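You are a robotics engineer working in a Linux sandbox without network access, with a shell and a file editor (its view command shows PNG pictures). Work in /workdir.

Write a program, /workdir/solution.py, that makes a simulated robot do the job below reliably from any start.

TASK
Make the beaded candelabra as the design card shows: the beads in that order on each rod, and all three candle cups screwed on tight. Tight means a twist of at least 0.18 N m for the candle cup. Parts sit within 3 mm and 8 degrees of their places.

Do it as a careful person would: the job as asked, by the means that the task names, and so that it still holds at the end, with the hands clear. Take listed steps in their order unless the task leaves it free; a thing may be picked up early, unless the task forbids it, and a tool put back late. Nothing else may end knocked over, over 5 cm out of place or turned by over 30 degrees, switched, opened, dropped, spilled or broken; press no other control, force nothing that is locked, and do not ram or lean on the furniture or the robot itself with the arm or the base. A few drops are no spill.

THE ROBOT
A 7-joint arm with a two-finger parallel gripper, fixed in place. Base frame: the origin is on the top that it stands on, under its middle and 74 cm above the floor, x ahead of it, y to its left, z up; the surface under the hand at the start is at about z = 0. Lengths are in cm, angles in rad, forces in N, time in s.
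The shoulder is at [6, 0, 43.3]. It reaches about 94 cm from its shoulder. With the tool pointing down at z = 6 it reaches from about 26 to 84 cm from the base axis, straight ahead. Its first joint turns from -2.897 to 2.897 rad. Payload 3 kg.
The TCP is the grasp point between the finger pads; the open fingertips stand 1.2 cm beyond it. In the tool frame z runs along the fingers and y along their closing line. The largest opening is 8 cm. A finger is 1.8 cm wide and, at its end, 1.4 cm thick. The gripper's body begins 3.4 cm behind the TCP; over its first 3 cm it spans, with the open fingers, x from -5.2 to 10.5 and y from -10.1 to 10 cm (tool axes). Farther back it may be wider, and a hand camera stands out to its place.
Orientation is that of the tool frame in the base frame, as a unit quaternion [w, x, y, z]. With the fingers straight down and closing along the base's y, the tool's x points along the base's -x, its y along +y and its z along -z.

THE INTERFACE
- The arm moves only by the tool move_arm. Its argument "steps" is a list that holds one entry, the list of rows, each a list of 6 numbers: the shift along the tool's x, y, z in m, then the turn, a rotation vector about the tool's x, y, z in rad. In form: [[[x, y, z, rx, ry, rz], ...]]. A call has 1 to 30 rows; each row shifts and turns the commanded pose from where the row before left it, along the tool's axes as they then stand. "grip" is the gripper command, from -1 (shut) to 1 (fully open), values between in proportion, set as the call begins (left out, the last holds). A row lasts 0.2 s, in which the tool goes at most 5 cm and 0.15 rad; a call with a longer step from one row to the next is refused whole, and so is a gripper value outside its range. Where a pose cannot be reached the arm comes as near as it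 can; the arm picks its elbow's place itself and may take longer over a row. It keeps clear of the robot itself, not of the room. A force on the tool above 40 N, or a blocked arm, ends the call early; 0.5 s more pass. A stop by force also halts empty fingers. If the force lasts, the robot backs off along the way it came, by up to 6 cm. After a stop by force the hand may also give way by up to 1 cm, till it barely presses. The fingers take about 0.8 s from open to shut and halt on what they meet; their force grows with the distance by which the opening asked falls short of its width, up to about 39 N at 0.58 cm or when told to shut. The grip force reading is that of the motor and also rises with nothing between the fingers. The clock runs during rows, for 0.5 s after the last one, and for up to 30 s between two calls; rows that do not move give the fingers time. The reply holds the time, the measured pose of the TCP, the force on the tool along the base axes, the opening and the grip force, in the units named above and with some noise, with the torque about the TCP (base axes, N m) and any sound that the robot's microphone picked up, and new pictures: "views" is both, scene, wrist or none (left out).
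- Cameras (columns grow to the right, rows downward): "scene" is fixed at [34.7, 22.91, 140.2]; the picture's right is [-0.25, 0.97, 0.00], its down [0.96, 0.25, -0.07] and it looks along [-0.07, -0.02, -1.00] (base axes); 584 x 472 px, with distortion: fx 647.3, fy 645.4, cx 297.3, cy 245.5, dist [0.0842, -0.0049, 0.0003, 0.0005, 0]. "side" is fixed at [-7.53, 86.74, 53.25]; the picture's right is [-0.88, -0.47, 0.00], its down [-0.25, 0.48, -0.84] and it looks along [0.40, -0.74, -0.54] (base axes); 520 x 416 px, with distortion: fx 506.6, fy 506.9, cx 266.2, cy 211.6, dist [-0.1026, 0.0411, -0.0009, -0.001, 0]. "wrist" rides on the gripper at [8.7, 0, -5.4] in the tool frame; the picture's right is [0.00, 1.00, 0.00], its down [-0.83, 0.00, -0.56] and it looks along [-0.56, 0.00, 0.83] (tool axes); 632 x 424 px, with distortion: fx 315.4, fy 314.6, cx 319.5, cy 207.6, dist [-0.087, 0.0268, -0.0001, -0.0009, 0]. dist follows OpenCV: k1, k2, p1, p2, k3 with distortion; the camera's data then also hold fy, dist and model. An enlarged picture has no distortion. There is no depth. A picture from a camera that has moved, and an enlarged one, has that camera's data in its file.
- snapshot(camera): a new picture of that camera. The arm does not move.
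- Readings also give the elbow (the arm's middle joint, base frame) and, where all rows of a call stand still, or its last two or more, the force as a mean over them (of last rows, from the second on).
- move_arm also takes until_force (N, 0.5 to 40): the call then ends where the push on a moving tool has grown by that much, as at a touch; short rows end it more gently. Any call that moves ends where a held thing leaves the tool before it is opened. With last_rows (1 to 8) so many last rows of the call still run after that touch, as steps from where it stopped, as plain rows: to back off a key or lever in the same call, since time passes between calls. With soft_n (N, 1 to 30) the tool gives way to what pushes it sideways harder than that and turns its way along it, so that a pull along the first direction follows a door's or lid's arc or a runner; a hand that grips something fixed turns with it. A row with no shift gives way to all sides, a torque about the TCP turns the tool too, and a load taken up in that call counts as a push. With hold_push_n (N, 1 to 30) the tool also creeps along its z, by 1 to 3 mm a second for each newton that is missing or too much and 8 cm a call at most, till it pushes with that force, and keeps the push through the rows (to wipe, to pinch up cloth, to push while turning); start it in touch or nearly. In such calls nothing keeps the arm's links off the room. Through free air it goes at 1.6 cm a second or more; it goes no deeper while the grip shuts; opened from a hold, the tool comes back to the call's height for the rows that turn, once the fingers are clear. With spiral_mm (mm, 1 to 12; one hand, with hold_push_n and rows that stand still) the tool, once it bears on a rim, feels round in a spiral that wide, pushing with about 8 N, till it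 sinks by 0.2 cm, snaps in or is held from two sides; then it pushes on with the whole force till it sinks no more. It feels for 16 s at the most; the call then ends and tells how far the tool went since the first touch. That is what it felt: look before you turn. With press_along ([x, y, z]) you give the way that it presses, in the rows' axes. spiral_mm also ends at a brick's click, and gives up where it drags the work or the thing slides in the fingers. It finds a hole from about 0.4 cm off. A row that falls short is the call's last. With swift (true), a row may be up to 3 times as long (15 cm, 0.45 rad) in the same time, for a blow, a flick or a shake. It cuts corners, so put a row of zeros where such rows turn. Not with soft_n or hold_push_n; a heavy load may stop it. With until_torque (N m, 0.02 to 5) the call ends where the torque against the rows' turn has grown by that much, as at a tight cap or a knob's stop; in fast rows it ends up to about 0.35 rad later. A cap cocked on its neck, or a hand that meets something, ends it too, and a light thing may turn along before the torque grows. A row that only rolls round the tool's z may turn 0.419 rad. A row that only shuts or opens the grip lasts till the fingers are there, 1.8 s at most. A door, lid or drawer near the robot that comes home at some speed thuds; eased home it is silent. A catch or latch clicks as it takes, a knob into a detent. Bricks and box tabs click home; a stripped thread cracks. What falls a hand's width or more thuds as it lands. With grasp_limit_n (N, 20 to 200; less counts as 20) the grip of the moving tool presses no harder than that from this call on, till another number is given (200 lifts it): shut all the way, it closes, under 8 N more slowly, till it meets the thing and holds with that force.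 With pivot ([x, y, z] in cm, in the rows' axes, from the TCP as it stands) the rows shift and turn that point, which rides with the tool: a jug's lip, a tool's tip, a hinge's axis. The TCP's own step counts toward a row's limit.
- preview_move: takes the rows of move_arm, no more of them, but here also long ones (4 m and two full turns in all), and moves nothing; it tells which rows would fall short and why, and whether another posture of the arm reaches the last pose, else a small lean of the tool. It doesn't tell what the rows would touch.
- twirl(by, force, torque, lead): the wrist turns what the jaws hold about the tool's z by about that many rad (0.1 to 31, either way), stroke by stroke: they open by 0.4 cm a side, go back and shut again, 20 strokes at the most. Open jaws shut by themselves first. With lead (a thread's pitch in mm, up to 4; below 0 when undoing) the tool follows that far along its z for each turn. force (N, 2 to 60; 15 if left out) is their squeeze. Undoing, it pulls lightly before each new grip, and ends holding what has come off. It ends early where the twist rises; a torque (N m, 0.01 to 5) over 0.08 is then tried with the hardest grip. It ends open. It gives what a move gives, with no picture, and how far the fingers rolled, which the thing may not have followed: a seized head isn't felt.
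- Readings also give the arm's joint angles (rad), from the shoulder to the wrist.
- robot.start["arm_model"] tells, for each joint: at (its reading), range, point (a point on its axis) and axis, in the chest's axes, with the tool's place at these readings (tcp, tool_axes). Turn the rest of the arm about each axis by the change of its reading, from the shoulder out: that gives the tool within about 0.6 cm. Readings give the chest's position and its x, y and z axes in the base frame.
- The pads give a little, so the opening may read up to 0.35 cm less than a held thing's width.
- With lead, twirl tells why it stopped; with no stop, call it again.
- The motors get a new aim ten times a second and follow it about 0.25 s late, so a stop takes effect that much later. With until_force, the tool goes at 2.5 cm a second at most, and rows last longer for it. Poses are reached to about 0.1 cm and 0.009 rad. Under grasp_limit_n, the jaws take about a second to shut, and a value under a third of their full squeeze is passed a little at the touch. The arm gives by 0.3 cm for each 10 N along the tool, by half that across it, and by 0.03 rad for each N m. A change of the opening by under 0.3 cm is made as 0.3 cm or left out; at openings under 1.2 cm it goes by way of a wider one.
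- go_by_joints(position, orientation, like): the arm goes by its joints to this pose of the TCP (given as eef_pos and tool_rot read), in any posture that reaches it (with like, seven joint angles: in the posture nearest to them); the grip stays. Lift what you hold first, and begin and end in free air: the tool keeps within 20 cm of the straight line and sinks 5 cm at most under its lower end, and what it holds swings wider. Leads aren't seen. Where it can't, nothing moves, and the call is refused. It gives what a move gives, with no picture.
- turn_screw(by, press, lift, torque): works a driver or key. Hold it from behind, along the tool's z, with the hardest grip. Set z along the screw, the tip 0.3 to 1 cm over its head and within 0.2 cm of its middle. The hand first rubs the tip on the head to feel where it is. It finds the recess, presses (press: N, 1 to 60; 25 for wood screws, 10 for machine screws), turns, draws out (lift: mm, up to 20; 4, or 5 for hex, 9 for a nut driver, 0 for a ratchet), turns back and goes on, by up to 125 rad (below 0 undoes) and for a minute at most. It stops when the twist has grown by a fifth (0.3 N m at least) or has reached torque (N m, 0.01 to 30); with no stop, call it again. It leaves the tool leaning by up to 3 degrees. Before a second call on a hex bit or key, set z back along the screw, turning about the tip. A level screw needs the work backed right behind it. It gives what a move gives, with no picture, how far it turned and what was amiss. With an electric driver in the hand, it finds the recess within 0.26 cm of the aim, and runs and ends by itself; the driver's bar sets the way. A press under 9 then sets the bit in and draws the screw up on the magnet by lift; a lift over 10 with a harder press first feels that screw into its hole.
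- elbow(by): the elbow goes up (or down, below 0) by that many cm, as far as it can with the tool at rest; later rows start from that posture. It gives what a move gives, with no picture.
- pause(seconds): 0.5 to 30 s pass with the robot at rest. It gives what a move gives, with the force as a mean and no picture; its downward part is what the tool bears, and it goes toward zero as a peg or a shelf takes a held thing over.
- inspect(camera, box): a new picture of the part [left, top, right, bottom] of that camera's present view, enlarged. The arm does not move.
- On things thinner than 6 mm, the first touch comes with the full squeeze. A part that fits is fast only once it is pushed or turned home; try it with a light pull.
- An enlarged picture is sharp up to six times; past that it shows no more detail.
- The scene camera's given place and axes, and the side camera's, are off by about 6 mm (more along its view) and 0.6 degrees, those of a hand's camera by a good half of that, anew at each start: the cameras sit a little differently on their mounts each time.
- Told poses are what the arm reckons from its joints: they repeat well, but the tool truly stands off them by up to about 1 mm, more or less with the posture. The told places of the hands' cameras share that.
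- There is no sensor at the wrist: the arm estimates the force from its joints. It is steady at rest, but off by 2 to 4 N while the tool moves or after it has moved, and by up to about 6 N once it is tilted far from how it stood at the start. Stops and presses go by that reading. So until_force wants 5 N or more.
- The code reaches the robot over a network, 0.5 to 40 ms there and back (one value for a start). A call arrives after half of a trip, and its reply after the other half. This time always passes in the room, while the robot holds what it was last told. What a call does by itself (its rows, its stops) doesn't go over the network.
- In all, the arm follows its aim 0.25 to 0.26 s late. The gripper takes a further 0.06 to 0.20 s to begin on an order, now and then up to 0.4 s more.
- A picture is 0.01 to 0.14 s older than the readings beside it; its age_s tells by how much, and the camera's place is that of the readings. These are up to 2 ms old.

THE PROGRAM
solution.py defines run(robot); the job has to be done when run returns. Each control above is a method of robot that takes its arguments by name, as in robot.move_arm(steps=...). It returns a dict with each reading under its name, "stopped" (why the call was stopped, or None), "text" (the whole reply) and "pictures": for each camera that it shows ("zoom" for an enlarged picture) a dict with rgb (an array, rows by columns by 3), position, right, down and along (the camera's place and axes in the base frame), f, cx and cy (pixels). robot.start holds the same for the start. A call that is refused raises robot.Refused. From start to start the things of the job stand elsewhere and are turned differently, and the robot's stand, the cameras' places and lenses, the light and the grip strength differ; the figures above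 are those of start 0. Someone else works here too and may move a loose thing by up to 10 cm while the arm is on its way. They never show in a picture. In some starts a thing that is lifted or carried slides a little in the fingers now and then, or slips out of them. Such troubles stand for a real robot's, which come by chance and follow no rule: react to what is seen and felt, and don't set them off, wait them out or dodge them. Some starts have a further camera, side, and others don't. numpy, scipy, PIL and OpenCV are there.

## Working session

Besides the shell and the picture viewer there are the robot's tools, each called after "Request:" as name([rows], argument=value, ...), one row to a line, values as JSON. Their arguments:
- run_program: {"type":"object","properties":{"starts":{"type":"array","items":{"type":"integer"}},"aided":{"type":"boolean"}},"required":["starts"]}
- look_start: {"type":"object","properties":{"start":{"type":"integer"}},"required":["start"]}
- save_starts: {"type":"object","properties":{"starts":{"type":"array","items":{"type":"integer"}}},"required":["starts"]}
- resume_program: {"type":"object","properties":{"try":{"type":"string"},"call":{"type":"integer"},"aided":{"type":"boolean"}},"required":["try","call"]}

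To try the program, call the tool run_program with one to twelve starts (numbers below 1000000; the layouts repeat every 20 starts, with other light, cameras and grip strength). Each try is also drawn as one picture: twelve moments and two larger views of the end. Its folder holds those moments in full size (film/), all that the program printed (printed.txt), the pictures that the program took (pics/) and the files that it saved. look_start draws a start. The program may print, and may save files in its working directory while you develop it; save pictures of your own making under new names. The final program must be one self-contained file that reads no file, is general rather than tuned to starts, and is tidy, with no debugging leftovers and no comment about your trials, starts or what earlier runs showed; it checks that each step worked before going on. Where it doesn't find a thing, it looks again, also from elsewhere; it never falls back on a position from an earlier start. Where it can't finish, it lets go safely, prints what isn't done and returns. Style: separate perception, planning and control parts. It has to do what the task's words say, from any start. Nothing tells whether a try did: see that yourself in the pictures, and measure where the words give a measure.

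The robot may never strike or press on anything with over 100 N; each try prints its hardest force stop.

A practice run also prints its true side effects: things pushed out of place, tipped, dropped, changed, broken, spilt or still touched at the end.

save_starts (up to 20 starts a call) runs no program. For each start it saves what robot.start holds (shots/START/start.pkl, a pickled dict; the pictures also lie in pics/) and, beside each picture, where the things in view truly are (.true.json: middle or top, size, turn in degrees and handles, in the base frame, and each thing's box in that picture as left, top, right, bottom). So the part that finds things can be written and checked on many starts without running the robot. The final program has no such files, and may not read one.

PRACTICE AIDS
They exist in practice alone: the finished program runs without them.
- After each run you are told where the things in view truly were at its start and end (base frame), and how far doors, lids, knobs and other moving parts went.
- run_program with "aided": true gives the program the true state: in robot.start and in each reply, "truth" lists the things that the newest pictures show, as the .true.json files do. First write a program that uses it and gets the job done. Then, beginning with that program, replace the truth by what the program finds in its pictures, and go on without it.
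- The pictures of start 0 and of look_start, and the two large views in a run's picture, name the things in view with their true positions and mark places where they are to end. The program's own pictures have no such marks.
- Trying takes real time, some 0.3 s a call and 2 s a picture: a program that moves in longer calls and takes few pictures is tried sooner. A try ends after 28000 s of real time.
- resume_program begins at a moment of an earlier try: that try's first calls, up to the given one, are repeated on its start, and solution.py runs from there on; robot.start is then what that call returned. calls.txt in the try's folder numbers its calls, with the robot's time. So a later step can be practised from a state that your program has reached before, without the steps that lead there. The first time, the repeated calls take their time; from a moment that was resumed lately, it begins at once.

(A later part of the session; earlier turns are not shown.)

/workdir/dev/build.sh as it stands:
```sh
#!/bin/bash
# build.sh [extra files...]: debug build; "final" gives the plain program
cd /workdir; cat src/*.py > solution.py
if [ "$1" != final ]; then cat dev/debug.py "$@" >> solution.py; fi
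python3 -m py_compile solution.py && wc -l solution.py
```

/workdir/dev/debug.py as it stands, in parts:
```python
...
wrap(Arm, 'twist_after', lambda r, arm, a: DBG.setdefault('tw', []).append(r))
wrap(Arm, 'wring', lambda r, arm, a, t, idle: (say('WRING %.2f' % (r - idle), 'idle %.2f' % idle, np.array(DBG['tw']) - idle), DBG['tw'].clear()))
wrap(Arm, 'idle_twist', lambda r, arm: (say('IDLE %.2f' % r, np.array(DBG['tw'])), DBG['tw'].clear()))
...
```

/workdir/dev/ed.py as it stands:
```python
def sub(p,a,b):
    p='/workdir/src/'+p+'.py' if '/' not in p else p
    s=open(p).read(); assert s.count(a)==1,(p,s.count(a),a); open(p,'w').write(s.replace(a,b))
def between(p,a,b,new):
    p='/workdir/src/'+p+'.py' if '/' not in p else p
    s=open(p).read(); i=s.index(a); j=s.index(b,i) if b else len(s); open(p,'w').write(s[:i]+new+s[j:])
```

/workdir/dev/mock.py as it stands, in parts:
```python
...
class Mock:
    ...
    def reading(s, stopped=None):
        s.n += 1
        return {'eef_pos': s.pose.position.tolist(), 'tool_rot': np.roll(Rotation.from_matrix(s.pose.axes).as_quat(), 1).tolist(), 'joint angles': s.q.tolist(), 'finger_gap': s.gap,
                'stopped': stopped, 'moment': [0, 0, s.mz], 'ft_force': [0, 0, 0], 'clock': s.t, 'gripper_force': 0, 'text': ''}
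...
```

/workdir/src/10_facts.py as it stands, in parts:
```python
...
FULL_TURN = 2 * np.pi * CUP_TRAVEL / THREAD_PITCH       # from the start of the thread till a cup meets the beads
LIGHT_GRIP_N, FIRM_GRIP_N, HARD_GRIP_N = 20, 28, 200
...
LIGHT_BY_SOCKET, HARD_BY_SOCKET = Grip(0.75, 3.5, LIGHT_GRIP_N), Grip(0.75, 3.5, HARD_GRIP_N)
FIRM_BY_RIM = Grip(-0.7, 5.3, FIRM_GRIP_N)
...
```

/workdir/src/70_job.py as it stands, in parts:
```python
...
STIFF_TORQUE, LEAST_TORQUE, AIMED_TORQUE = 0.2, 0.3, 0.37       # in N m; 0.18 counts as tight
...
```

```bash
cd /workdir; for d in runs/032_start* runs/033* runs/03[5-8]*; do echo "$d: $(grep -E 'stroke' $d/printed.txt | grep -oE "\], -?[0-9.]+, [0-9.]+, '" | awk -F', ' '{printf "%d ", $3}' | tr ' ' '\n' | sort -n | uniq -c | awk '{printf "%s:%s ", $2, $1}')"; done; grep -h 'stroke 2[6-9]' runs/032_start44/printed.txt | head -5 | cut -c1-200
```

```text
runs/032_start40: 16:25 17:34 18:4 19:6 28:5 29:2 
runs/032_start43: 17:29 18:45 19:4 36:2 37:12 38:12 
runs/032_start44: 18:14 19:37 20:18 21:1 33:10 34:3 
runs/032_start46: 
runs/032_start48: 18:37 19:34 23:4 24:2 
runs/032_start51: 21:32 22:44 
runs/032_start53: 16:14 17:34 20:5 21:16 22:1 41:2 42:3 43:12 44:9 
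runs/032_start55: 18:8 19:42 20:18 33:29 34:17 
runs/032_start56: 18:6 19:54 20:10 24:1 25:3 
runs/032_start57: 17:30 18:35 19:9 20:1 29:1 35:1 37:3 38:7 
runs/032_start59: 16:1 17:20 18:6 20:3 21:39 35:6 
runs/032_start62: 17:11 19:9 20:43 21:5 34:1 35:7 
runs/033_start55: 
runs/035_start43: 17:4 18:1 
runs/035_start53: 16:1 17:1 21:2 22:1 
runs/035_start55: 18:1 19:2 20:2 
runs/036_start55: 
runs/037_start55: 
runs/038_start55: 
[1424 1615s] stroke 26.3 True True [35.48  4.5  11.13] [ 0.4  0.5 -0.5  2.6 -2.  -0.3  0.7] F ([-4.1, -2.7, 1.6], 0.54, 34.6, '')
[1724 1955s] stroke 26.3 True True [35.89 21.5  11.16] [ 1.8  0.6 -0.9  2.6  1.4  0.5  1.6] F ([0.9, -0.9, 0.3], 0.4, 33.6, '')
[2006 2260s] stroke 26.2 True False [35.5  13.03 15.84] [ 0.2  0.1  0.2  2.9 -0.2  0.1 -1.9] F ([-0.2, -1.2, 2.2], 0.1, 33.6, '')
[2022 2273s] stroke 26.7 True True [35.5  13.03 15.84] [ 0.1  0.1  0.3  2.9 -0.3  0.1 -2.3] F ([2.3, 1.7, 0.1], 0.41, 33.7, '')
```

```bash
cd /workdir; ls runs | tr '\n' ' '; tail -n 5 runs/039_start28/calls.txt | cut -c1-200; grep -n -i -E 'grip|twist|turn' runs/039_start28/printed.txt | tail -3 | cut -c1-200; ls runs/039_start28/film
```

```text
002_start0 003_start0 004_start0 004_start13 004_start15 004_start17 004_start2 004_start4 004_start6 004_start8 005_start4 006_start4 007_start4 008_start4 009_start5 010_start5 011_start1 011_start10 011_start11 011_start12 011_start14 011_start16 011_start18 011_start19 011_start3 011_start7 011_start9 012_start18 012_start5 012_start9 013_start5 014_start5 015_start5 016_start5 017_start5 018_start5 019_start5 020_start5 021_start5 022_start5 023_start20 023_start21 023_start22 023_start24 023_start26 023_start28 023_start29 023_start35 024_start18 024_start8 026_start13 026_start17 026_start2 027_start23 027_start27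 027_start30 027_start31 027_start32 027_start33 027_start34 027_start36 027_start37 027_start38 027_start39 027_start42 028_start31 029_start31 030_start31 031_start13 031_start14 031_start16 031_start3 032_start40 032_start43 032_start44 032_start46 032_start48 032_start51 032_start53 032_start55 032_start56 032_start57 032_start59 032_start62 033_start55 034_start43 034_start53 034_start55 034_start57 035_start43 035_start53 035_start55 036_start55 037_start55 038_start55 039_start28 039_start35 039_start53 465 547.3 s move_arm
466 548.8 s move_arm
467 549.8 s move_arm
468 550.5 s move_arm
469 551.2 s move_arm
96:[311 352s] plan_turning [34.16 -3.25 12.94] yaw 50 pitch 0 roll 0 cost 1.5 q [ 0.6  0.3 -0.9  2.6 -2.5 -0.4  1.5] 0.1s
00_0s.png
01_22s.png
02_46s.png
03_89s.png
04_112s.png
05_142s.png
06_176s.png
07_224s.png
08_281s.png
09_371s.png
10_459s.png
11_551s.png
```

```bash
cd /workdir; cat > tmp/e1.py <<'EOF'
import sys; sys.path.insert(0, 'dev')
from ed import sub, between
sub('10_facts', "LIGHT_GRIP_N, FIRM_GRIP_N, HARD_GRIP_N = 20, 28, 200\n",
    "LIGHT_GRIP_N, FIRM_GRIP_N, HARD_GRIP_N = 20, 28, 200\n"
    "SOCKET_GRIP_N = 31      # the least squeeze that can twist a cup tight by its socket\n")
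sub('10_facts', "    tight: bool = False\n\n", "    slippery: bool = False      # whether the squeeze is too weak for the cup's socket\n    tight: bool = False\n\n")
sub('10_facts', "        return (HARD_BY_SOCKET,) if self.turned < FULL_TURN + 5 else (FIRM_BY_RIM, HARD_BY_SOCKET)\n",
    "        return (FIRM_BY_RIM, HARD_BY_SOCKET) if self.slippery or self.turned > FULL_TURN + 5 else (HARD_BY_SOCKET,)\n")
sub('70_job', "        free = not arm.reading[\"stopped\"]\n",
    "        free = not arm.reading[\"stopped\"]\n"
    "        rod.slippery |= free and grip is HARD_BY_SOCKET and arm.reading[\"gripper_force\"] < SOCKET_GRIP_N\n")
sub('70_job', "            rod.tight = twist > LEAST_TORQUE or rod.stiff_strokes > 6       # a weak grip slips short of the aim\n",
    "            sure = twist > LEAST_TORQUE and (grip is FIRM_BY_RIM or not rod.slippery)\n"
    "            rod.tight = sure or rod.stiff_strokes > 6       # a weak grip slips short of the aim\n")
EOF
python3 tmp/e1.py; cat >> dev/debug.py <<'EOF'
EOF
sed -i "s/say('WRING %.2f' % (r - idle), 'idle %.2f' % idle,/say('WRING %.2f' % (r - idle), 'idle %.2f' % idle, 'N %.0f' % arm.reading['gripper_force'],/" dev/debug.py; cat dev/mall.sh; timeout 550 bash dev/mall.sh 0 | tail -5 | cut -c1-200; awk 'length>120' src/*.py
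```

```text
cd /workdir/dev; export OMP_NUM_THREADS=1 OPENBLAS_NUM_THREADS=1
rm -f ../tmp/m_*.txt; echo "$@" | tr ' ' '\n' | xargs -P2 -I{} sh -c 'timeout 280 python3 mock.py {} > ../tmp/m_{}.txt 2>&1'
for l in "$@"; do cat ../tmp/m_$l.txt; done | cut -c1-170 | awk '/===/{delete seen} !/plan_grasp/ || !(seen[substr($0,1,28)]++)'
   plan_grasp [ 22.2 -21.8   1.5] yaw 10 pitch 25 roll 0 cost 19.5 [-0.3 -0.1 -0.5  2.9 -0.7  0.7 -0.4] 1.7s
   plan_grasp [ 21.7 -21.7   1.7] yaw 0 pitch 0 roll 0 cost 14.8 [-0.1  0.3 -1.   2.6 -2.5 -0.4  1.5] 1.7s
   slid gold [-2.772  1.148  0.   ] [ 19.478 -20.602   0.45 ]
   plan_grasp [ 19.8 -21.2   1.3] yaw -110 pitch -5 roll 0 cost 11.0 [-1.4  0.1  0.6  2.7  2.6 -0.3 -1.5] 0.5s
0 left [] calls 1341 sim 1531 cpu 46 [26.7 26.7 26.7] far 64 swings 201
```

```bash
cd /workdir; bash dev/build.sh; rm -rf tmp/src_040; cp -r src tmp/src_040
```

```text
2187 solution.py
```

Request:
run_program(starts=[41,45,47,49,50,52,54,58,60,63,66,73])

```text
start 41: the program ran to its end; ended at 2269 s after 1985 calls; force stops 0; side effects: none; picture: runs/040_start41/film.png
truly, at the start (base frame, cm): candelabra base middle [36.7, 14.6, 7.5], turned -89.0 degrees; spacer bead middle [31.7, 45.9, 1.3], turned 75.0 degrees; round bead middle [25.8, 44.6, 2.1], turned -59.0 degrees; barrel bead middle [32.8, 50.2, 2.1], turned 168.0 degrees; spacer bead middle [27.6, 32.8, 1.3], turned -153.0 degrees; spacer bead middle [27.4, -7.5, 1.3], turned 139.0 degrees; round bead middle [27.5, -25.2, 2.1], turned -166.0 degrees; barrel bead middle [33.8, -3.2, 1.2], turned 159.0 degrees; spacer bead middle [37.5, -10.8, 1.3], turned 92.0 degrees; spacer bead middle [22.9, -9.1, 0.9], turned 0.0 degrees; round bead middle [26.3, 50.4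, 2.1], turned 128.0 degrees; disc bead middle [42.3, -10.5, 1.4], turned -123.0 degrees; barrel bead middle [25.9, 39.1, 2.1], turned 119.0 degrees; disc bead middle [33.2, -18.4, 1.4], turned -110.0 degrees; round bead middle [32.5, 41.2, 2.1], turned -38.0 degrees; spacer bead middle [40.0, -16.7, 1.3], turned -104.0 degrees
truly, at the end (base frame, cm): candelabra base middle [36.5, 14.6, 7.5], turned -89.0 degrees; spacer bead middle [36.5, 14.6, 13.7], turned 114.0 degrees; round bead middle [36.7, 6.1, 4.7], turned -92.0 degrees; barrel bead middle [36.5, 14.6, 8.4], turned 42.0 degrees; spacer bead middle [36.6, 6.1, 3.0], turned -89.0 degrees; spacer bead middle [36.6, 6.1, 9.0], turned 44.0 degrees; round bead middle [36.4, 23.1, 4.7], turned 149.0 degrees; barrel bead middle [36.6, 6.1, 7.3], turned -155.0 degrees; spacer bead middle [36.4, 23.1, 9.0], turned 124.0 degrees; spacer bead middle [36.4, 23.1, 3.0], turned 105.0 degrees; round bead middle [36.5, 14.6, 12.0], turned 75.0 degrees; disc bead middle [36.6, 14.6, 6.5], turned -172.0 degrees; barrel bead middle [36.4, 23.1, 7.3], turned 175.0 degrees; disc bead middle [36.5, 14.6, 10.2], turned -138.0 degrees; round bead middle [36.6, 14.6, 4.7], turned 169.0 degrees; spacer bead middle [36.5, 14.6, 3.0], turned 151.0 degrees
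55] d [ 0.03 -0.02  0.05] ax [ 0.02 -0.    1.  ] sc 2.96 0.1s
[1963 2250s] creep True left [0.02 0.01 0.19] of 0.00 F [-1.0, 0.7, 3.6] tilt 0.003
[1969 2255s] IDLE -0.00 [-0.01 -0.03 -0.02  0.04  0.01]
[1976 2261s] WRING 0.40 idle -0.00 N 21 [0.19 0.28 0.29 0.33 0.49 0.48]
[1982 2265s] IDLE 0.02 [ 0.07 -0.01 -0.03  0.01  0.07]
[1982 2265s] stroke 28.3 free -0.7 28 1 True [36.6  14.66 15.9 ] [ 0.4  0.1  0.1  2.9 -0.1  0.1 -2.3] F ([-0.9, -0.4, 2.1], 0.07, 0.0, '')
The candelabra is complete.
                                                                                                                                                                                                                                                                                                                                                                                                                                                                                                                                                                                                                                                                                                                                                                                                                                                                                                                                                                                                                                                                                                                                                                                                                                                                                                                                                                                                                                                                                                                                                                                                                                                                                                                                                                                                                                                                                                                                                                                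                                                                                                END

start 45: the program ran to its end; ended at 1884 s after 1739 calls; force stops 0; side effects: none; picture: runs/040_start45/film.png
truly, at the start (base frame, cm): candelabra base middle [34.5, 14.1, 7.5], turned -114.0 degrees; spacer bead middle [31.5, 42.0, 1.3], turned -84.0 degrees; round bead middle [26.5, 43.6, 2.1], turned 130.0 degrees; barrel bead middle [35.0, 48.0, 2.1], turned -137.0 degrees; spacer bead middle [32.1, 34.3, 1.3], turned 76.0 degrees; spacer bead middle [26.7, -16.9, 1.3], turned 94.0 degrees; round bead middle [29.8, -22.2, 2.1], turned -118.0 degrees; barrel bead middle [25.9, -6.6, 2.1], turned 174.0 degrees; spacer bead middle [41.6, -9.3, 1.3], turned 169.0 degrees; spacer bead middle [41.3, -21.6, 1.3], turned 119.0 degrees; round bead middle [18.0, 50.3, 1.3], turned -139.0 degrees; disc bead middle [25.8, -11.5, 1.4], turned 22.0 degrees; barrel bead middle [39.5, 33.2, 2.1], turned -121.0 degrees; disc bead middle [33.8, -11.9, 1.4], turned -29.0 degrees; round bead middle [27.7, 35.5, 2.1], turned -79.0 degrees; spacer bead middle [33.4, -2.1, 0.5], turned 63.0 degrees
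truly, at the end (base frame, cm): candelabra base middle [34.9, 14.1, 7.5], turned -115.0 degrees; spacer bead middle [38.4, 21.8, 3.0], turned -4.0 degrees; round bead middle [31.2, 6.3, 4.7], turned -62.0 degrees; barrel bead middle [34.9, 14.0, 8.4], turned 71.0 degrees; spacer bead middle [31.3, 6.4, 9.0], turned -163.0 degrees; spacer bead middle [34.9, 14.0, 13.7], turned -7.0 degrees; round bead middle [38.4, 21.8, 4.7], turned 3.0 degrees; barrel bead middle [38.5, 21.8, 7.3], turned -16.0 degrees; spacer bead middle [38.4, 21.8, 9.0], turned -134.0 degrees; spacer bead middle [34.9, 14.1, 3.0], turned -81.0 degrees; round bead middle [34.9, 14.0, 12.0], turned -174.0 degrees; disc bead middle [34.9, 14.1, 10.2], turned -39.0 degrees; barrel bead middle [31.3, 6.4, 7.3], turned 55.0 degrees; disc bead middle [34.9, 14.1, 6.5], turned 141.0 degrees; round bead middle [34.8, 14.1, 4.7], turned -124.0 degrees; spacer bead middle [31.3, 6.3, 3.0], turned 71.0 degrees
 [34.88 14.12 16.48] d [-0.07  0.   -0.02] ax [ 0.01 -0.01  1.  ] sc 2.87 0.1s
[1719 1866s] creep True left [ 0.03 -0.01  0.01] of 0.00 F [0.2, -1.0, -0.6] tilt 0.005
[1725 1871s] IDLE 0.05 [0.03 0.07 0.05 0.07 0.03]
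[1730 1875s] WRING 0.38 idle 0.05 N 22 [0.36 0.41 0.38 0.35]
[1736 1880s] IDLE 0.05 [0.01 0.08 0.06 0.02 0.08]
[1736 1880s] stroke 28.1 free -0.7 28 1 True [34.89 14.08 15.84] [ 0.5  0.1 -0.   2.9 -0.   0.1 -2.5] F ([-2.5, -0.2, -2.4], 0.08, 0.0, '')
The candelabra is complete.
                                                                                                                                                                                                                                                                                                                                                                                                                                                                                                                                                                                                                                                                                                                                                                                                                                                                                                                                                                                                                                                                                                                                                                                                                                                                                                                                                                                                                                                                                                                                                                                                                                                                                                                                                                                                                                                                                                                                                                                                                                                                                END

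start 47: the program ran to its end; ended at 1991 s after 1740 calls; force stops 0; side effects: none; picture: runs/040_start47/film.png
truly, at the start (base frame, cm): candelabra base middle [33.7, 16.4, 7.5], turned -167.0 degrees; spacer bead middle [35.2, 42.9, 1.3], turned 32.0 degrees; round bead middle [26.5, 43.6, 2.1], turned 130.0 degrees; barrel bead middle [34.8, 48.1, 2.1], turned -1.0 degrees; spacer bead middle [41.6, 32.3, 1.3], turned -165.0 degrees; spacer bead middle [35.9, -4.1, 1.3], turned 15.0 degrees; round bead middle [28.0, -27.5, 1.5], turned 10.0 degrees; barrel bead middle [42.7, -8.0, 2.1], turned -145.0 degrees; spacer bead middle [37.6, -11.1, 1.3], turned -110.0 degrees; spacer bead middle [21.8, -17.7, 0.5], turned 70.0 degrees; round bead middle [17.9, 48.8, 1.3], turned -102.0 degrees; disc bead middle [26.6, -5.5, 1.4], turned -95.0 degrees; barrel bead middle [29.2, 32.3, 2.1], turned -78.0 degrees; disc bead middle [33.0, -16.6, 1.4], turned -110.0 degrees; round bead middle [24.3, 36.8, 2.1], turned 127.0 degrees; spacer bead middle [26.8, -15.0, 1.3], turned -45.0 degrees
truly, at the end (base frame, cm): candelabra base middle [33.5, 16.5, 7.5], turned -169.0 degrees; spacer bead middle [41.8, 18.2, 3.0], turned -52.0 degrees; round bead middle [25.2, 14.9, 4.7], turned -161.0 degrees; barrel bead middle [33.5, 16.5, 8.4], turned -148.0 degrees; spacer bead middle [25.1, 14.9, 3.0], turned 27.0 degrees; spacer bead middle [25.1, 14.9, 9.0], turned 120.0 degrees; round bead middle [41.8, 18.2, 4.7], turned -23.0 degrees; barrel bead middle [41.9, 18.1, 7.3], turned -136.0 degrees; spacer bead middle [41.8, 18.1, 9.0], turned -179.0 degrees; spacer bead middle [33.5, 16.5, 13.7], turned 157.0 degrees; round bead middle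 [33.5, 16.5, 12.0], turned -12.0 degrees; disc bead middle [33.5, 16.5, 6.5], turned -36.0 degrees; barrel bead middle [25.2, 14.9, 7.3], turned -11.0 degrees; disc bead middle [33.5, 16.5, 10.2], turned 179.0 degrees; round bead middle [33.5, 16.6, 4.7], turned 133.0 degrees; spacer bead middle [33.5, 16.5, 3.0], turned -27.0 degrees
56 16.51] d [-0.02  0.    0.01] ax [ 0. -0.  1.] sc 2.58 0.1s
[1719 1973s] creep True left [ 0.01 -0.01 -0.03] of 0.00 F [0.6, 1.0, -1.6] tilt 0.003
[1725 1978s] IDLE -0.17 [-0.19 -0.19 -0.18 -0.16 -0.11]
[1731 1983s] WRING 0.45 idle -0.17 N 25 [0.25 0.36 0.48 0.4  0.57]
[1737 1988s] IDLE -0.08 [-0.18 -0.08 -0.02 -0.04 -0.07]
[1737 1988s] stroke 30.9 free -0.7 28 3 True [33.39 16.56 15.81] [ 0.5  0.1  0.1  2.9 -0.1  0.1 -2.3] F ([-0.2, 1.6, -1.6], -0.07, 0.2, '')
The candelabra is complete.
                                                                                                                                                                                                                                                                                                                                                                                                                                                                                                                                                                                                                                                                                                                                                                                                                                                                                                                                                                                                                                                                                                                                                                                                                                                                                                                                                                                                                                                                                                                                                                                                                              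                                                                                                                                                                                                                                                                                                                                                                                                                                                  END

start 49: the program ran to its end; ended at 1947 s after 1670 calls; force stops 0; side effects: none; picture: runs/040_start49/film.png
truly, at the start (base frame, cm): candelabra base middle [33.3, 14.6, 7.5], turned 165.0 degrees; spacer bead middle [35.0, 43.0, 1.3], turned 68.0 degrees; round bead middle [32.6, 31.3, 2.1], turned -91.0 degrees; barrel bead middle [38.4, 48.3, 2.1], turned 93.0 degrees; spacer bead middle [27.3, 40.7, 1.3], turned 107.0 degrees; spacer bead middle [32.7, -13.2, 1.3], turned -135.0 degrees; round bead middle [31.7, -21.2, 2.1], turned 118.0 degrees; barrel bead middle [26.5, -6.2, 2.1], turned 170.0 degrees; spacer bead middle [41.7, -9.9, 1.3], turned -15.0 degrees; spacer bead middle [26.1, -25.7, 0.5], turned 122.0 degrees; round bead middle [32.8, 56.8, 1.3], turned -86.0 degrees; disc bead middle [34.7, -5.8, 1.4], turned 170.0 degrees; barrel bead middle [38.7, 29.9, 2.1], turned 97.0 degrees; disc bead middle [40.5, -4.1, 1.4], turned 46.0 degrees; round bead middle [30.1, 45.3, 2.1], turned 147.0 degrees; spacer bead middle [27.7, -11.4, 1.3], turned 170.0 degrees
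truly, at the end (base frame, cm): candelabra base middle [33.2, 14.5, 7.5], turned 164.0 degrees; spacer bead middle [33.3, 14.5, 3.0], turned -111.0 degrees; round bead middle [41.4, 12.3, 4.7], turned -107.0 degrees; barrel bead middle [33.2, 14.5, 8.4], turned -51.0 degrees; spacer bead middle [41.4, 12.2, 9.0], turned -112.0 degrees; spacer bead middle [25.0, 16.7, 9.0], turned -39.0 degrees; round bead middle [25.0, 16.7, 4.7], turned 58.0 degrees; barrel bead middle [25.1, 16.8, 7.3], turned -50.0 degrees; spacer bead middle [41.5, 12.2, 3.0], turned 144.0 degrees; spacer bead middle [33.3, 14.5, 13.7], turned 30.0 degrees; round bead middle [33.2, 14.5, 4.7], turned -75.0 degrees; disc bead middle [33.2, 14.5, 10.2], turned -132.0 degrees; barrel bead middle [41.4, 12.2, 7.3], turned 84.0 degrees; disc bead middle [33.2, 14.4, 6.5], turned -149.0 degrees; round bead middle [33.3, 14.4, 12.0], turned 73.0 degrees; spacer bead middle [25.1, 16.8, 3.0], turned -109.0 degrees
43 1925s] stroke 27.9 free 0.75 200 1 False [33.36 14.44 17.64] [ 0.3 -0.   0.2  2.9  0.2  0.3 -2.7] F ([-0.6, -0.3, 1.0], 0.07, 0.0, '')
[1650 1931s] IDLE 0.08 [0.12 0.09 0.07 0.08 0.03]
[1661 1940s] WRING 0.41 idle 0.08 N 36 [0.28 0.25 0.24 0.2  0.12 0.12 0.37 0.42 0.48 0.36]
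[1667 1944s] IDLE 0.14 [0.16 0.14 0.12 0.14 0.13]
[1667 1944s] stroke 28.6 free 0.75 200 2 True [33.33 14.46 17.64] [ 0.3 -0.   0.2  2.9  0.2  0.3 -2.9] F ([-0.4, 0.7, 0.4], 0.13, 0.0, '')
The candelabra is complete.
                                                                                                                                                                                                                                                                                                                                                                                                                                                                                                                                                                                                                                                                                                                                                                                                                                                                                                                                                                                                                                                                                                                                                                                                                                                                                                                                                                                                                                                                                                                                                                                                                                                                                                                                                                                                                                                                                                                                                                                                                                                                                END

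start 50: the program ran to its end; ended at 1764 s after 1475 calls; force stops 0; side effects: none; picture: runs/040_start50/film.png
truly, at the start (base frame, cm): candelabra base middle [37.6, 3.8, 7.5], turned 94.0 degrees; spacer bead middle [34.5, 19.6, 0.7], turned -14.0 degrees; round bead middle [24.4, 30.9, 2.1], turned 50.0 degrees; barrel bead middle [33.8, 39.5, 2.1], turned -20.0 degrees; spacer bead middle [33.5, 33.7, 1.3], turned 125.0 degrees; spacer bead middle [24.3, -16.9, 1.3], turned -117.0 degrees; round bead middle [37.5, -44.4, 1.3], turned 31.0 degrees; barrel bead middle [39.1, -10.8, 1.3], turned -138.0 degrees; spacer bead middle [25.7, -27.1, 1.3], turned 5.0 degrees; spacer bead middle [29.2, -34.7, 1.3], turned 124.0 degrees; round bead middle [26.5, 38.8, 2.1], turned 130.0 degrees; disc bead middle [32.6, -15.7, 1.4], turned -174.0 degrees; barrel bead middle [42.8, 24.7, 2.1], turned 11.0 degrees; disc bead middle [39.1, -21.3, 1.4], turned 77.0 degrees; round bead middle [27.5, 24.0, 2.1], turned -155.0 degrees; spacer bead middle [34.1, -26.3, 1.3], turned 62.0 degrees
truly, at the end (base frame, cm): candelabra base middle [37.4, 3.8, 7.5], turned 95.0 degrees; spacer bead middle [38.1, -4.7, 3.0], turned -142.0 degrees; round bead middle [38.0, -4.7, 4.7], turned 160.0 degrees; barrel bead middle [37.4, 3.7, 8.4], turned -116.0 degrees; spacer bead middle [37.4, 3.8, 3.0], turned 72.0 degrees; spacer bead middle [38.0, -4.7, 9.0], turned 17.0 degrees; round bead middle [36.6, 12.3, 4.7], turned 90.0 degrees; barrel bead middle [38.0, -4.8, 7.3], turned -179.0 degrees; spacer bead middle [36.7, 12.3, 9.0], turned 153.0 degrees; spacer bead middle [37.4, 3.7, 13.7], turned -165.0 degrees; round bead middle [37.4, 3.7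, 12.0], turned 73.0 degrees; disc bead middle [37.4, 3.7, 6.5], turned -163.0 degrees; barrel bead middle [36.7, 12.3, 7.3], turned 111.0 degrees; disc bead middle [37.4, 3.7, 10.2], turned -22.0 degrees; round bead middle [37.4, 3.7, 4.7], turned 37.0 degrees; spacer bead middle [36.7, 12.2, 3.0], turned -149.0 degrees
 n1 c [37.26  3.71 16.38] d [-0.03 -0.01 -0.12] ax [0.02 0.   1.  ] sc 2.73 0.1s
[1455 1746s] creep True left [-0.03 -0.01  0.01] of 0.00 F [0.8, -0.7, 2.4] tilt 0.006
[1461 1751s] IDLE 0.08 [0.09 0.05 0.07 0.08 0.1 ]
[1466 1756s] WRING 0.52 idle 0.08 N 27 [0.48 0.38 0.57 0.63]
[1472 1760s] IDLE 0.16 [0.15 0.16 0.18 0.15 0.16]
[1472 1760s] stroke 28.1 free -0.7 28 2 True [37.38  3.82 15.8 ] [ 0.1  0.1 -0.   3.   0.1  0.1 -2.9] F ([-0.9, -0.8, 0.4], 0.16, 0.0, '')
The candelabra is complete.
                                                                                                                                                                                                                                                                                                                                                                                                                                                                                                                                                                                                                                                                                                                                                                                                                                                                                                                                                                                                                                                                                                                                                                                                                                                                                                                                                                                                                                                                                                                                                                                                                                             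                                                                                                                                                                                                                                                                                                                                                                                                                                   END

start 52: the program ran to its end; ended at 1662 s after 1367 calls; force stops 0; side effects: none; picture: runs/040_start52/film.png
truly, at the start (base frame, cm): candelabra base middle [27.3, 20.0, 7.5], turned 140.0 degrees; spacer bead middle [28.0, 43.4, 1.3], turned 90.0 degrees; round bead middle [21.5, 48.6, 2.1], turned 130.0 degrees; barrel bead middle [40.1, 35.2, 1.3], turned -7.0 degrees; spacer bead middle [21.5, 38.2, 1.3], turned -150.0 degrees; spacer bead middle [20.9, -12.2, 1.3], turned 87.0 degrees; round bead middle [36.6, -19.1, 2.1], turned 42.0 degrees; barrel bead middle [21.5, -1.8, 2.1], turned 167.0 degrees; spacer bead middle [35.8, -0.7, 1.3], turned 87.0 degrees; spacer bead middle [30.5, -19.7, 1.3], turned -91.0 degrees; round bead middle [22.8, 54.8, 2.1], turned -146.0 degrees; disc bead middle [30.0, 2.2, 0.6], turned -16.0 degrees; barrel bead middle [35.0, 30.9, 1.3], turned 100.0 degrees; disc bead middle [27.0, -3.7, 1.4], turned 104.0 degrees; round bead middle [21.5, 43.4, 2.1], turned -70.0 degrees; spacer bead middle [21.2, -7.0, 1.3], turned -33.0 degrees
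truly, at the end (base frame, cm): candelabra base middle [27.1, 19.9, 7.5], turned 140.0 degrees; spacer bead middle [20.7, 25.3, 3.0], turned -23.0 degrees; round bead middle [33.6, 14.4, 4.7], turned 47.0 degrees; barrel bead middle [20.7, 25.4, 7.3], turned -173.0 degrees; spacer bead middle [33.6, 14.4, 3.0], turned -38.0 degrees; round bead middle [20.6, 25.3, 4.7], turned -105.0 degrees; barrel bead middle [27.1, 19.9, 8.4], turned -150.0 degrees; spacer bead middle [33.6, 14.4, 9.0], turned 45.0 degrees; spacer bead middle [27.1, 19.9, 3.0], turned -115.0 degrees; round bead middle [27.1, 19.9, 12.0], turned 27.0 degrees; disc bead middle [27.1, 19.8, 6.5], turned -90.0 degrees; barrel bead middle [33.7, 14.4, 7.3], turned 72.0 degrees; disc bead middle [27.1, 19.9, 10.2], turned -159.0 degrees; round bead middle [27.1, 19.9, 4.7], turned 35.0 degrees; candle cup middle [27.1, 19.9, 15.9], turned -56.0 degrees; candle cup middle [33.6, 14.4, 11.2], turned -9.0 degrees
 [0.3, -0.1, 3.1] tilt 0.003
[1346 1644s] stroke 27.0 free 0.75 20 0 False [27.12 19.91 17.17] [ 1.  -0.  -0.2  3.   0.2  0.3  0.4] F ([-0.9, 1.3, 2.0], 0.0, 19.7, '')
[1353 1650s] IDLE 0.08 [0.02 0.06 0.12 0.15 0.06]
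[1358 1654s] WRING 0.44 idle 0.08 N 43 [0.33 0.35 0.44 0.63]
[1364 1659s] IDLE 0.17 [0.15 0.25 0.15 0.18 0.11]
[1364 1659s] stroke 27.2 free 0.75 200 1 True [27.11 19.92 17.17] [ 0.9 -0.  -0.2  3.   0.   0.3  0.1] F ([-0.9, 0.5, 0.5], 0.11, 0.0, '')
The candelabra is complete.
                                                                                                                                                                                                                                                                                                                                                                                                                                                                                                                                                                                                                                                                                                                                                                                                                                                                                                                                                                                                                                                                                                                                                                                                                                                                                                                                                                                                                                                                                                                                                                                                                                                                                                                                                                                                                                                                                                                                                                                                                                                                                END

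start 54: the program ran to its end; ended at 2061 s after 1778 calls; force stops 0; side effects: none; picture: runs/040_start54/film.png
truly, at the start (base frame, cm): candelabra base middle [29.7, 17.1, 7.5], turned -47.0 degrees; spacer bead middle [31.7, 39.8, 1.3], turned 115.0 degrees; round bead middle [26.5, 43.6, 2.1], turned 130.0 degrees; barrel bead middle [32.2, 49.5, 2.1], turned 4.0 degrees; spacer bead middle [26.5, 33.2, 1.3], turned -150.0 degrees; spacer bead middle [31.1, -10.4, 1.3], turned -40.0 degrees; round bead middle [31.7, -21.6, 2.1], turned 107.0 degrees; barrel bead middle [37.6, -17.1, 2.1], turned 133.0 degrees; spacer bead middle [36.1, -10.2, 1.3], turned 152.0 degrees; spacer bead middle [22.5, -22.7, 0.9], turned 122.0 degrees; round bead middle [37.9, 55.5, 1.3], turned -131.0 degrees; disc bead middle [26.8, -3.4, 1.2], turned 139.0 degrees; barrel bead middle [37.0, 34.2, 2.1], turned -47.0 degrees; disc bead middle [42.3, -19.8, 1.4], turned 1.0 degrees; round bead middle [26.5, 38.4, 2.1], turned -70.0 degrees; spacer bead middle [26.5, -11.4, 1.3], turned -30.0 degrees
truly, at the end (base frame, cm): candelabra base middle [29.6, 17.0, 7.5], turned -47.0 degrees; spacer bead middle [35.4, 10.8, 9.0], turned -104.0 degrees; round bead middle [35.4, 10.8, 4.7], turned 84.0 degrees; barrel bead middle [29.6, 17.1, 8.4], turned 119.0 degrees; spacer bead middle [35.4, 10.8, 3.0], turned -43.0 degrees; spacer bead middle [23.8, 23.2, 3.0], turned 78.0 degrees; round bead middle [23.9, 23.3, 4.7], turned 33.0 degrees; barrel bead middle [23.8, 23.3, 7.3], turned -58.0 degrees; spacer bead middle [29.7, 17.0, 13.7], turned -133.0 degrees; spacer bead middle [29.6, 17.0, 3.0], turned -144.0 degrees; round bead middle [29.6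, 17.1, 12.0], turned -144.0 degrees; disc bead middle [29.6, 17.0, 6.5], turned -99.0 degrees; barrel bead middle [35.4, 10.9, 7.3], turned 103.0 degrees; disc bead middle [29.6, 17.1, 10.2], turned 132.0 degrees; round bead middle [29.7, 17.0, 4.7], turned 36.0 degrees; spacer bead middle [23.9, 23.2, 9.0], turned 34.0 degrees
6 0.16]
[1769 2052s] WRING 0.47 idle 0.13 N 30 [0.43 0.51 0.47 0.45]
[1775 2057s] IDLE 0.09 [0.11 0.05 0.04 0.11 0.15]
[1775 2057s] stroke 28.6 free -0.7 28 3 True [29.67 17.14 15.77] [ 0.8  0.3 -0.4  2.7 -2.2 -0.3 -1.9] F ([-0.4, 4.1, -1.6], 0.15, 0.0, '')
[1778 2059s] !! move_arm [29.48, 17.04, 27.98] [0.4, 2.8, -2.9] 5.27 ['out of reach, approached as far as the arm can: row 3 (row 3: joint 5, 6 at its end (1 is at the shoulder); short by 2.0 cm and 0.0 rad)']
The candelabra is complete.
                                                                                                                                                                                                                                                                                                                                                                                                                                                                                                                                                                                                                                                                                                                                                                                                                                                                                                                                                                                                                                                                                                                                                                                                                                                                                                                                                                                                                                                                                                                                                                                                                                     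                                                                                                                                                                                                                                                                                                                                                                                                                                           END

start 58: the program ran to its end; ended at 1695 s after 1500 calls; force stops 0; side effects: none; picture: runs/040_start58/film.png
truly, at the start (base frame, cm): candelabra base middle [40.5, 1.2, 7.5], turned -36.0 degrees; spacer bead middle [24.7, 23.6, 1.3], turned -12.0 degrees; round bead middle [29.7, 21.5, 2.1], turned 84.0 degrees; barrel bead middle [12.1, 40.0, 1.3], turned -113.0 degrees; spacer bead middle [23.5, 13.9, 1.3], turned -105.0 degrees; spacer bead middle [65.1, -20.1, 1.3], turned 111.0 degrees; round bead middle [61.4, -26.0, 2.1], turned -75.0 degrees; barrel bead middle [63.6, -3.3, 2.1], turned 70.0 degrees; spacer bead middle [65.8, -7.5, 1.3], turned -124.0 degrees; spacer bead middle [73.3, -18.4, 1.3], turned 87.0 degrees; round bead middle [12.5, 25.0, 2.1], turned 175.0 degrees; disc bead middle [57.6, -9.5, 1.4], turned -154.0 degrees; barrel bead middle [26.2, 17.5, 2.1], turned 149.0 degrees; disc bead middle [60.5, -14.1, 1.4], turned -44.0 degrees; round bead middle [34.7, 24.4, 2.1], turned -135.0 degrees; spacer bead middle [57.4, -18.2, 1.3], turned -64.0 degrees
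truly, at the end (base frame, cm): candelabra base middle [40.6, 1.3, 7.5], turned -37.0 degrees; spacer bead middle [33.9, 6.5, 9.0], turned 35.0 degrees; round bead middle [47.4, -3.9, 4.7], turned 8.0 degrees; barrel bead middle [40.6, 1.4, 8.4], turned 146.0 degrees; spacer bead middle [40.6, 1.3, 3.0], turned -90.0 degrees; round bead middle [33.9, 6.5, 4.7], turned -89.0 degrees; barrel bead middle [33.9, 6.5, 7.3], turned 21.0 degrees; spacer bead middle [33.8, 6.5, 3.0], turned 168.0 degrees; spacer bead middle [40.6, 1.3, 13.7], turned 149.0 degrees; round bead middle [40.6, 1.4, 12.0], turned -30.0 degrees; disc bead middle [40.6, 1.3, 6.5], turned -179.0 degrees; barrel bead middle [47.4, -3.8, 7.3], turned -74.0 degrees; disc bead middle [40.6, 1.4, 10.2], turned 88.0 degrees; round bead middle [40.6, 1.3, 4.7], turned -69.0 degrees; spacer bead middle [47.3, -3.8, 9.0], turned 46.0 degrees; candle cup middle [40.6, 1.3, 15.9], turned 19.0 degrees
oke 27.0 free 0.75 20 0 False [40.48  1.27 17.69] [-0.2  0.1  0.2  2.9 -0.1  0.2 -2.3] F ([2.0, 3.2, 0.4], 0.05, 19.0, '')
[1477 1676s] IDLE 0.08 [0.   0.11 0.16 0.05 0.09]
[1491 1686s] WRING 0.36 idle 0.08 N 36 [0.01 0.23 0.09 0.17 0.13 0.21 0.34 0.23 0.37 0.33 0.39 0.35 0.16]
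[1497 1691s] IDLE 0.12 [0.15 0.12 0.13 0.07 0.15]
[1497 1691s] stroke 27.9 free 0.75 200 1 True [40.44  1.25 17.69] [-0.2  0.1  0.2  2.9 -0.1  0.2 -2.2] F ([0.9, -0.4, 2.1], 0.15, 0.0, '')
The candelabra is complete.
                                                                                                                                                                                                                                                                                                                                                                                                                                                                                                                                                                                                                                                                                                                                                                                                                                                                                                                                                                                                                                                                                                                                                                                                                                                                                                                                                                                                                                                                                                                                                                                                                                                                                                                                                                                                                                                                                                                                                                                                                                                                                END

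start 60: the program ran to its end; ended at 1863 s after 1562 calls; force stops 0; side effects: none; picture: runs/040_start60/film.png
truly, at the start (base frame, cm): candelabra base middle [29.0, 13.2, 7.5], turned -110.0 degrees; spacer bead middle [35.9, 37.7, 1.3], turned -59.0 degrees; round bead middle [32.6, 42.7, 2.1], turned -85.0 degrees; barrel bead middle [19.7, 49.1, 1.3], turned -81.0 degrees; spacer bead middle [27.7, 47.2, 1.3], turned 99.0 degrees; spacer bead middle [27.6, -12.7, 1.3], turned -62.0 degrees; round bead middle [21.8, -10.7, 1.4], turned -78.0 degrees; barrel bead middle [32.1, -0.7, 1.2], turned -177.0 degrees; spacer bead middle [41.8, -10.4, 1.3], turned -56.0 degrees; spacer bead middle [22.2, -21.9, 0.8], turned -139.0 degrees; round bead middle [41.9, 48.8, 2.1], turned -179.0 degrees; disc bead middle [35.9, -6.0, 1.4], turned 71.0 degrees; barrel bead middle [32.5, 26.9, 1.3], turned -172.0 degrees; disc bead middle [32.3, -13.6, 1.4], turned 5.0 degrees; round bead middle [26.0, 39.2, 2.1], turned -76.0 degrees; spacer bead middle [30.4, -18.0, 1.3], turned 86.0 degrees
truly, at the end (base frame, cm): candelabra base middle [29.0, 13.1, 7.5], turned -109.0 degrees; spacer bead middle [26.3, 5.1, 9.0], turned 44.0 degrees; round bead middle [31.8, 21.1, 4.7], turned 108.0 degrees; barrel bead middle [29.1, 13.1, 8.4], turned 82.0 degrees; spacer bead middle [29.0, 13.1, 3.0], turned -157.0 degrees; spacer bead middle [26.3, 5.1, 3.0], turned 38.0 degrees; round bead middle [26.3, 5.0, 4.7], turned -128.0 degrees; barrel bead middle [31.8, 21.1, 7.3], turned 165.0 degrees; spacer bead middle [31.9, 21.1, 3.0], turned 150.0 degrees; spacer bead middle [29.0, 13.1, 13.7], turned -153.0 degrees; round bead middle [29.0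, 13.0, 12.0], turned 167.0 degrees; disc bead middle [29.0, 13.1, 6.5], turned -157.0 degrees; barrel bead middle [26.2, 5.0, 7.3], turned 158.0 degrees; disc bead middle [29.1, 13.1, 10.2], turned 80.0 degrees; round bead middle [29.1, 13.1, 4.7], turned -46.0 degrees; spacer bead middle [31.8, 21.1, 9.0], turned 76.0 degrees
.01]
[1553 1854s] WRING 0.46 idle 0.02 N 21 [0.4  0.46 0.54 0.45]
[1559 1858s] IDLE 0.07 [0.05 0.12 0.08 0.06 0.03]
[1559 1858s] stroke 28.1 free -0.7 28 1 True [29.02 13.19 15.82] [ 0.8  0.3 -0.6  2.8 -2.  -0.3 -2.4] F ([1.4, -0.5, 2.3], 0.03, 0.0, '')
[1562 1861s] !! move_arm [28.96, 13.24, 27.53] [-0.2, -0.8, 0.3] 5.28 ['out of reach, approached as far as the arm can: row 3 (row 3: joint 1, 5, 6 at its end (1 is at the shoulder); short by 2.5 cm and 0.0 rad)']
The candelabra is complete.
                                                                                                                                                                                                                                                                                                                                                                                                                                                                                                                                                                                                                                                                                                                                                                                                                                                                                                                                                                                                                                                                                                                                                                                                                                                                                                                                                                                                                                                                                                                                                                                                                                      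                                                                                                                                                                                                                                                                                                                                                                                                                                          END

start 63: the program ran to its end; ended at 1912 s after 1674 calls; force stops 0; side effects: none; picture: runs/040_start63/film.png
truly, at the start (base frame, cm): candelabra base middle [37.9, 2.2, 7.5], turned 86.0 degrees; spacer bead middle [33.6, 30.8, 1.3], turned -20.0 degrees; round bead middle [26.5, 30.6, 2.1], turned 135.0 degrees; barrel bead middle [29.0, 42.5, 1.3], turned -27.0 degrees; spacer bead middle [29.2, 24.8, 1.3], turned 69.0 degrees; spacer bead middle [24.7, -27.6, 1.3], turned 91.0 degrees; round bead middle [29.5, -33.6, 2.1], turned 152.0 degrees; barrel bead middle [27.0, -16.7, 2.1], turned 131.0 degrees; spacer bead middle [31.1, -22.2, 1.3], turned -149.0 degrees; spacer bead middle [22.1, -35.9, 0.9], turned 169.0 degrees; round bead middle [23.0, 37.2, 2.1], turned 100.0 degrees; disc bead middle [39.1, -29.8, 1.4], turned -118.0 degrees; barrel bead middle [28.1, 19.5, 2.1], turned -60.0 degrees; disc bead middle [31.2, -27.4, 1.4], turned -109.0 degrees; round bead middle [42.4, 22.1, 2.1], turned -88.0 degrees; spacer bead middle [24.6, -22.4, 1.3], turned -29.0 degrees
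truly, at the end (base frame, cm): candelabra base middle [37.8, 2.4, 7.5], turned 84.0 degrees; spacer bead middle [38.6, 10.8, 9.0], turned 26.0 degrees; round bead middle [37.0, -6.0, 4.7], turned -19.0 degrees; barrel bead middle [37.8, 2.4, 8.4], turned 95.0 degrees; spacer bead middle [37.0, -6.1, 3.0], turned -71.0 degrees; round bead middle [38.6, 10.8, 4.7], turned 165.0 degrees; barrel bead middle [38.6, 10.8, 7.3], turned 5.0 degrees; spacer bead middle [36.9, -6.1, 9.0], turned -104.0 degrees; spacer bead middle [37.8, 2.4, 13.7], turned 109.0 degrees; round bead middle [37.8, 2.4, 12.0], turned -16.0 degrees; disc bead middle [37.8, 2.4, 10.2], turned 8.0 degrees; barrel bead middle [37.0, -6.1, 7.3], turned -87.0 degrees; disc bead middle [37.8, 2.4, 6.5], turned -87.0 degrees; round bead middle [37.8, 2.3, 4.7], turned -36.0 degrees; spacer bead middle [38.6, 10.8, 3.0], turned 5.0 degrees; candle cup middle [37.8, 2.4, 15.9], turned -23.0 degrees
] d [-0.05  0.04  0.02] ax [-0.    0.01  1.  ] sc 3.01 0.1s
[1652 1893s] creep True left [-0.02 -0.06 -0.02] of 0.00 F [-0.4, -0.8, 1.3] tilt 0.003
[1658 1898s] IDLE 0.10 [-0.04  0.12  0.09  0.09  0.24]
[1665 1904s] WRING 0.40 idle 0.10 N 23 [0.48 0.28 0.43 0.28 0.39 0.51]
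[1671 1909s] IDLE 0.11 [ 0.25  0.18  0.02 -0.04  0.13]
[1671 1909s] stroke 28.7 free -0.7 28 2 True [37.83  2.47 15.82] [-0.6  0.1  0.6  2.9 -0.6  0.1  1.9] F ([2.3, -1.9, -0.8], 0.13, 0.0, '')
The candelabra is complete.
                                                                                                                                                                                                                                                                                                                                                                                                                                                                                                                                                                                                                                                                                                                                                                                                                                                                                                                                                                                                                                                                                                                                                                                                                                                                                                                                                                                                                                                                                                                                                                                                                                                                                                                                                                                                                                                                                                                                                                                                                                                                                END

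start 66: the program ran to its end; ended at 2093 s after 1811 calls; force stops 0; side effects: none; picture: runs/040_start66/film.png
truly, at the start (base frame, cm): candelabra base middle [37.5, 11.5, 7.5], turned -89.0 degrees; spacer bead middle [31.0, 42.2, 1.3], turned 0.0 degrees; round bead middle [26.5, 43.6, 2.1], turned 130.0 degrees; barrel bead middle [33.0, 48.8, 2.1], turned 170.0 degrees; spacer bead middle [26.5, 33.2, 1.3], turned -150.0 degrees; spacer bead middle [26.5, -16.6, 1.3], turned 90.0 degrees; round bead middle [30.5, -27.3, 1.5], turned -7.0 degrees; barrel bead middle [27.3, 0.2, 1.3], turned -16.0 degrees; spacer bead middle [40.9, -10.2, 1.3], turned -69.0 degrees; spacer bead middle [38.3, -25.1, 0.8], turned 133.0 degrees; round bead middle [39.7, 49.9, 2.1], turned 122.0 degrees; disc bead middle [34.9, -10.6, 1.4], turned -139.0 degrees; barrel bead middle [33.0, 33.2, 2.1], turned -150.0 degrees; disc bead middle [34.8, -19.6, 1.4], turned 96.0 degrees; round bead middle [26.5, 38.4, 2.1], turned -70.0 degrees; spacer bead middle [26.6, -7.9, 1.3], turned 160.0 degrees
truly, at the end (base frame, cm): candelabra base middle [37.3, 11.4, 7.5], turned -89.0 degrees; spacer bead middle [37.3, 11.4, 3.0], turned -123.0 degrees; round bead middle [37.4, 2.9, 4.7], turned 63.0 degrees; barrel bead middle [37.3, 11.5, 8.4], turned 45.0 degrees; spacer bead middle [37.2, 19.9, 3.0], turned 124.0 degrees; spacer bead middle [37.2, 19.9, 9.0], turned 11.0 degrees; round bead middle [37.2, 19.9, 4.7], turned -100.0 degrees; barrel bead middle [37.4, 2.9, 7.3], turned -98.0 degrees; spacer bead middle [37.4, 2.9, 9.0], turned -102.0 degrees; spacer bead middle [37.3, 11.4, 13.7], turned -114.0 degrees; round bead middle [37.3, 11.4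, 12.0], turned 14.0 degrees; disc bead middle [37.3, 11.4, 6.5], turned -67.0 degrees; barrel bead middle [37.1, 19.9, 7.3], turned -112.0 degrees; disc bead middle [37.3, 11.4, 10.2], turned 161.0 degrees; round bead middle [37.3, 11.5, 4.7], turned 105.0 degrees; spacer bead middle [37.4, 2.9, 3.0], turned -66.0 degrees
.35 16.57] d [-0.02 -0.    0.07] ax [ 0.01 -0.    1.  ] sc 2.85 0.1s
[1791 2076s] creep True left [ 0.    0.07 -0.01] of 0.00 F [-0.7, 0.3, 1.8] tilt 0.005
[1797 2080s] IDLE -0.05 [-0.1  -0.04 -0.01 -0.05 -0.03]
[1802 2085s] WRING 0.45 idle -0.05 N 30 [0.34 0.44 0.5  0.52]
[1808 2089s] IDLE -0.01 [ 0.05  0.04 -0.04 -0.06 -0.06]
[1808 2089s] stroke 28.1 free -0.7 28 2 True [37.11 11.38 15.84] [ 0.2  0.1  0.1  2.9 -0.1  0.1 -2.5] F ([0.2, 0.6, 0.6], -0.06, 0.1, '')
The candelabra is complete.
                                                                                                                                                                                                                                                                                                                                                                                                                                                                                                                                                                                                                                                                                                                                                                                                                                                                                                                                                                                                                                                                                                                                                                                                                                                                                                                                                                                                                                                                                                                                                                                                                                           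                                                                                                                                                                                                                                                                                                                                                                                                                                     END

start 73: the program ran to its end; ended at 2507 s after 2118 calls; force stops 0; side effects: none; picture: runs/040_start73/film.png
truly, at the start (base frame, cm): candelabra base middle [33.5, 13.5, 7.5], turned -90.0 degrees; spacer bead middle [40.4, 44.4, 1.3], turned 90.0 degrees; round bead middle [26.5, 43.6, 2.1], turned 130.0 degrees; barrel bead middle [33.0, 48.8, 2.1], turned 170.0 degrees; spacer bead middle [27.9, 30.1, 0.9], turned -69.0 degrees; spacer bead middle [40.5, -10.3, 1.3], turned -74.0 degrees; round bead middle [53.3, -20.7, 1.3], turned 14.0 degrees; barrel bead middle [25.5, -15.0, 2.1], turned 174.0 degrees; spacer bead middle [33.7, -12.0, 1.3], turned -148.0 degrees; spacer bead middle [44.4, -23.4, 1.3], turned 155.0 degrees; round bead middle [45.2, 49.5, 1.4], turned 50.0 degrees; disc bead middle [24.2, -3.0, 0.9], turned -1.0 degrees; barrel bead middle [33.8, 37.8, 2.1], turned 170.0 degrees; disc bead middle [33.9, -17.2, 1.4], turned -108.0 degrees; round bead middle [26.5, 38.4, 2.1], turned -70.0 degrees; spacer bead middle [42.2, -4.5, 1.3], turned 111.0 degrees
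truly, at the end (base frame, cm): candelabra base middle [33.4, 13.5, 7.5], turned -90.0 degrees; spacer bead middle [33.3, 13.5, 3.0], turned -29.0 degrees; round bead middle [33.4, 5.0, 4.7], turned 113.0 degrees; barrel bead middle [33.4, 13.5, 8.4], turned 44.0 degrees; spacer bead middle [33.4, 5.0, 3.0], turned 133.0 degrees; spacer bead middle [33.3, 22.0, 3.0], turned -130.0 degrees; round bead middle [33.3, 22.0, 4.7], turned 8.0 degrees; barrel bead middle [33.3, 22.0, 7.3], turned 36.0 degrees; spacer bead middle [33.3, 22.1, 9.0], turned -54.0 degrees; spacer bead middle [33.4, 13.5, 13.7], turned -176.0 degrees; round bead middle [33.4, 13.5, 12.0], turned 71.0 degrees; disc bead middle [33.4, 13.6, 6.5], turned 55.0 degrees; barrel bead middle [33.4, 5.0, 7.3], turned 30.0 degrees; disc bead middle [33.4, 13.5, 10.2], turned 88.0 degrees; round bead middle [33.4, 13.5, 4.7], turned 53.0 degrees; spacer bead middle [33.4, 5.0, 9.0], turned 0.0 degrees
roke 27.4 free 0.75 200 1 False [33.47 13.47 17.4 ] [ 0.4  0.   0.1  3.   0.2  0.3 -2.7] F ([-1.2, -0.6, -0.8], 0.13, 0.0, '')
[2096 2488s] IDLE 0.06 [0.12 0.05 0.06 0.05 0.04]
[2109 2498s] WRING 0.42 idle 0.06 N 33 [0.27 0.25 0.28 0.29 0.29 0.16 0.05 0.35 0.28 0.42 0.43 0.56]
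[2115 2503s] IDLE 0.06 [0.07 0.05 0.05 0.07 0.08]
[2115 2503s] stroke 28.2 free 0.75 200 2 True [33.44 13.54 17.4 ] [ 0.4  0.   0.1  3.   0.4  0.2 -2.4] F ([1.2, -1.1, -0.5], 0.08, 0.0, '')
The candelabra is complete.
                                                                                                                                                                                                                                                                                                                                                                                                                                                                                                                                                                                                                                                                                                                                                                                                                                                                                                                                                                                                                                                                                                                                                                                                                                                                                                                                                                                                                                                                                                                                                                                                                                                                                                                                                                                                                                                                                                                                                                                                                                                                                END
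```

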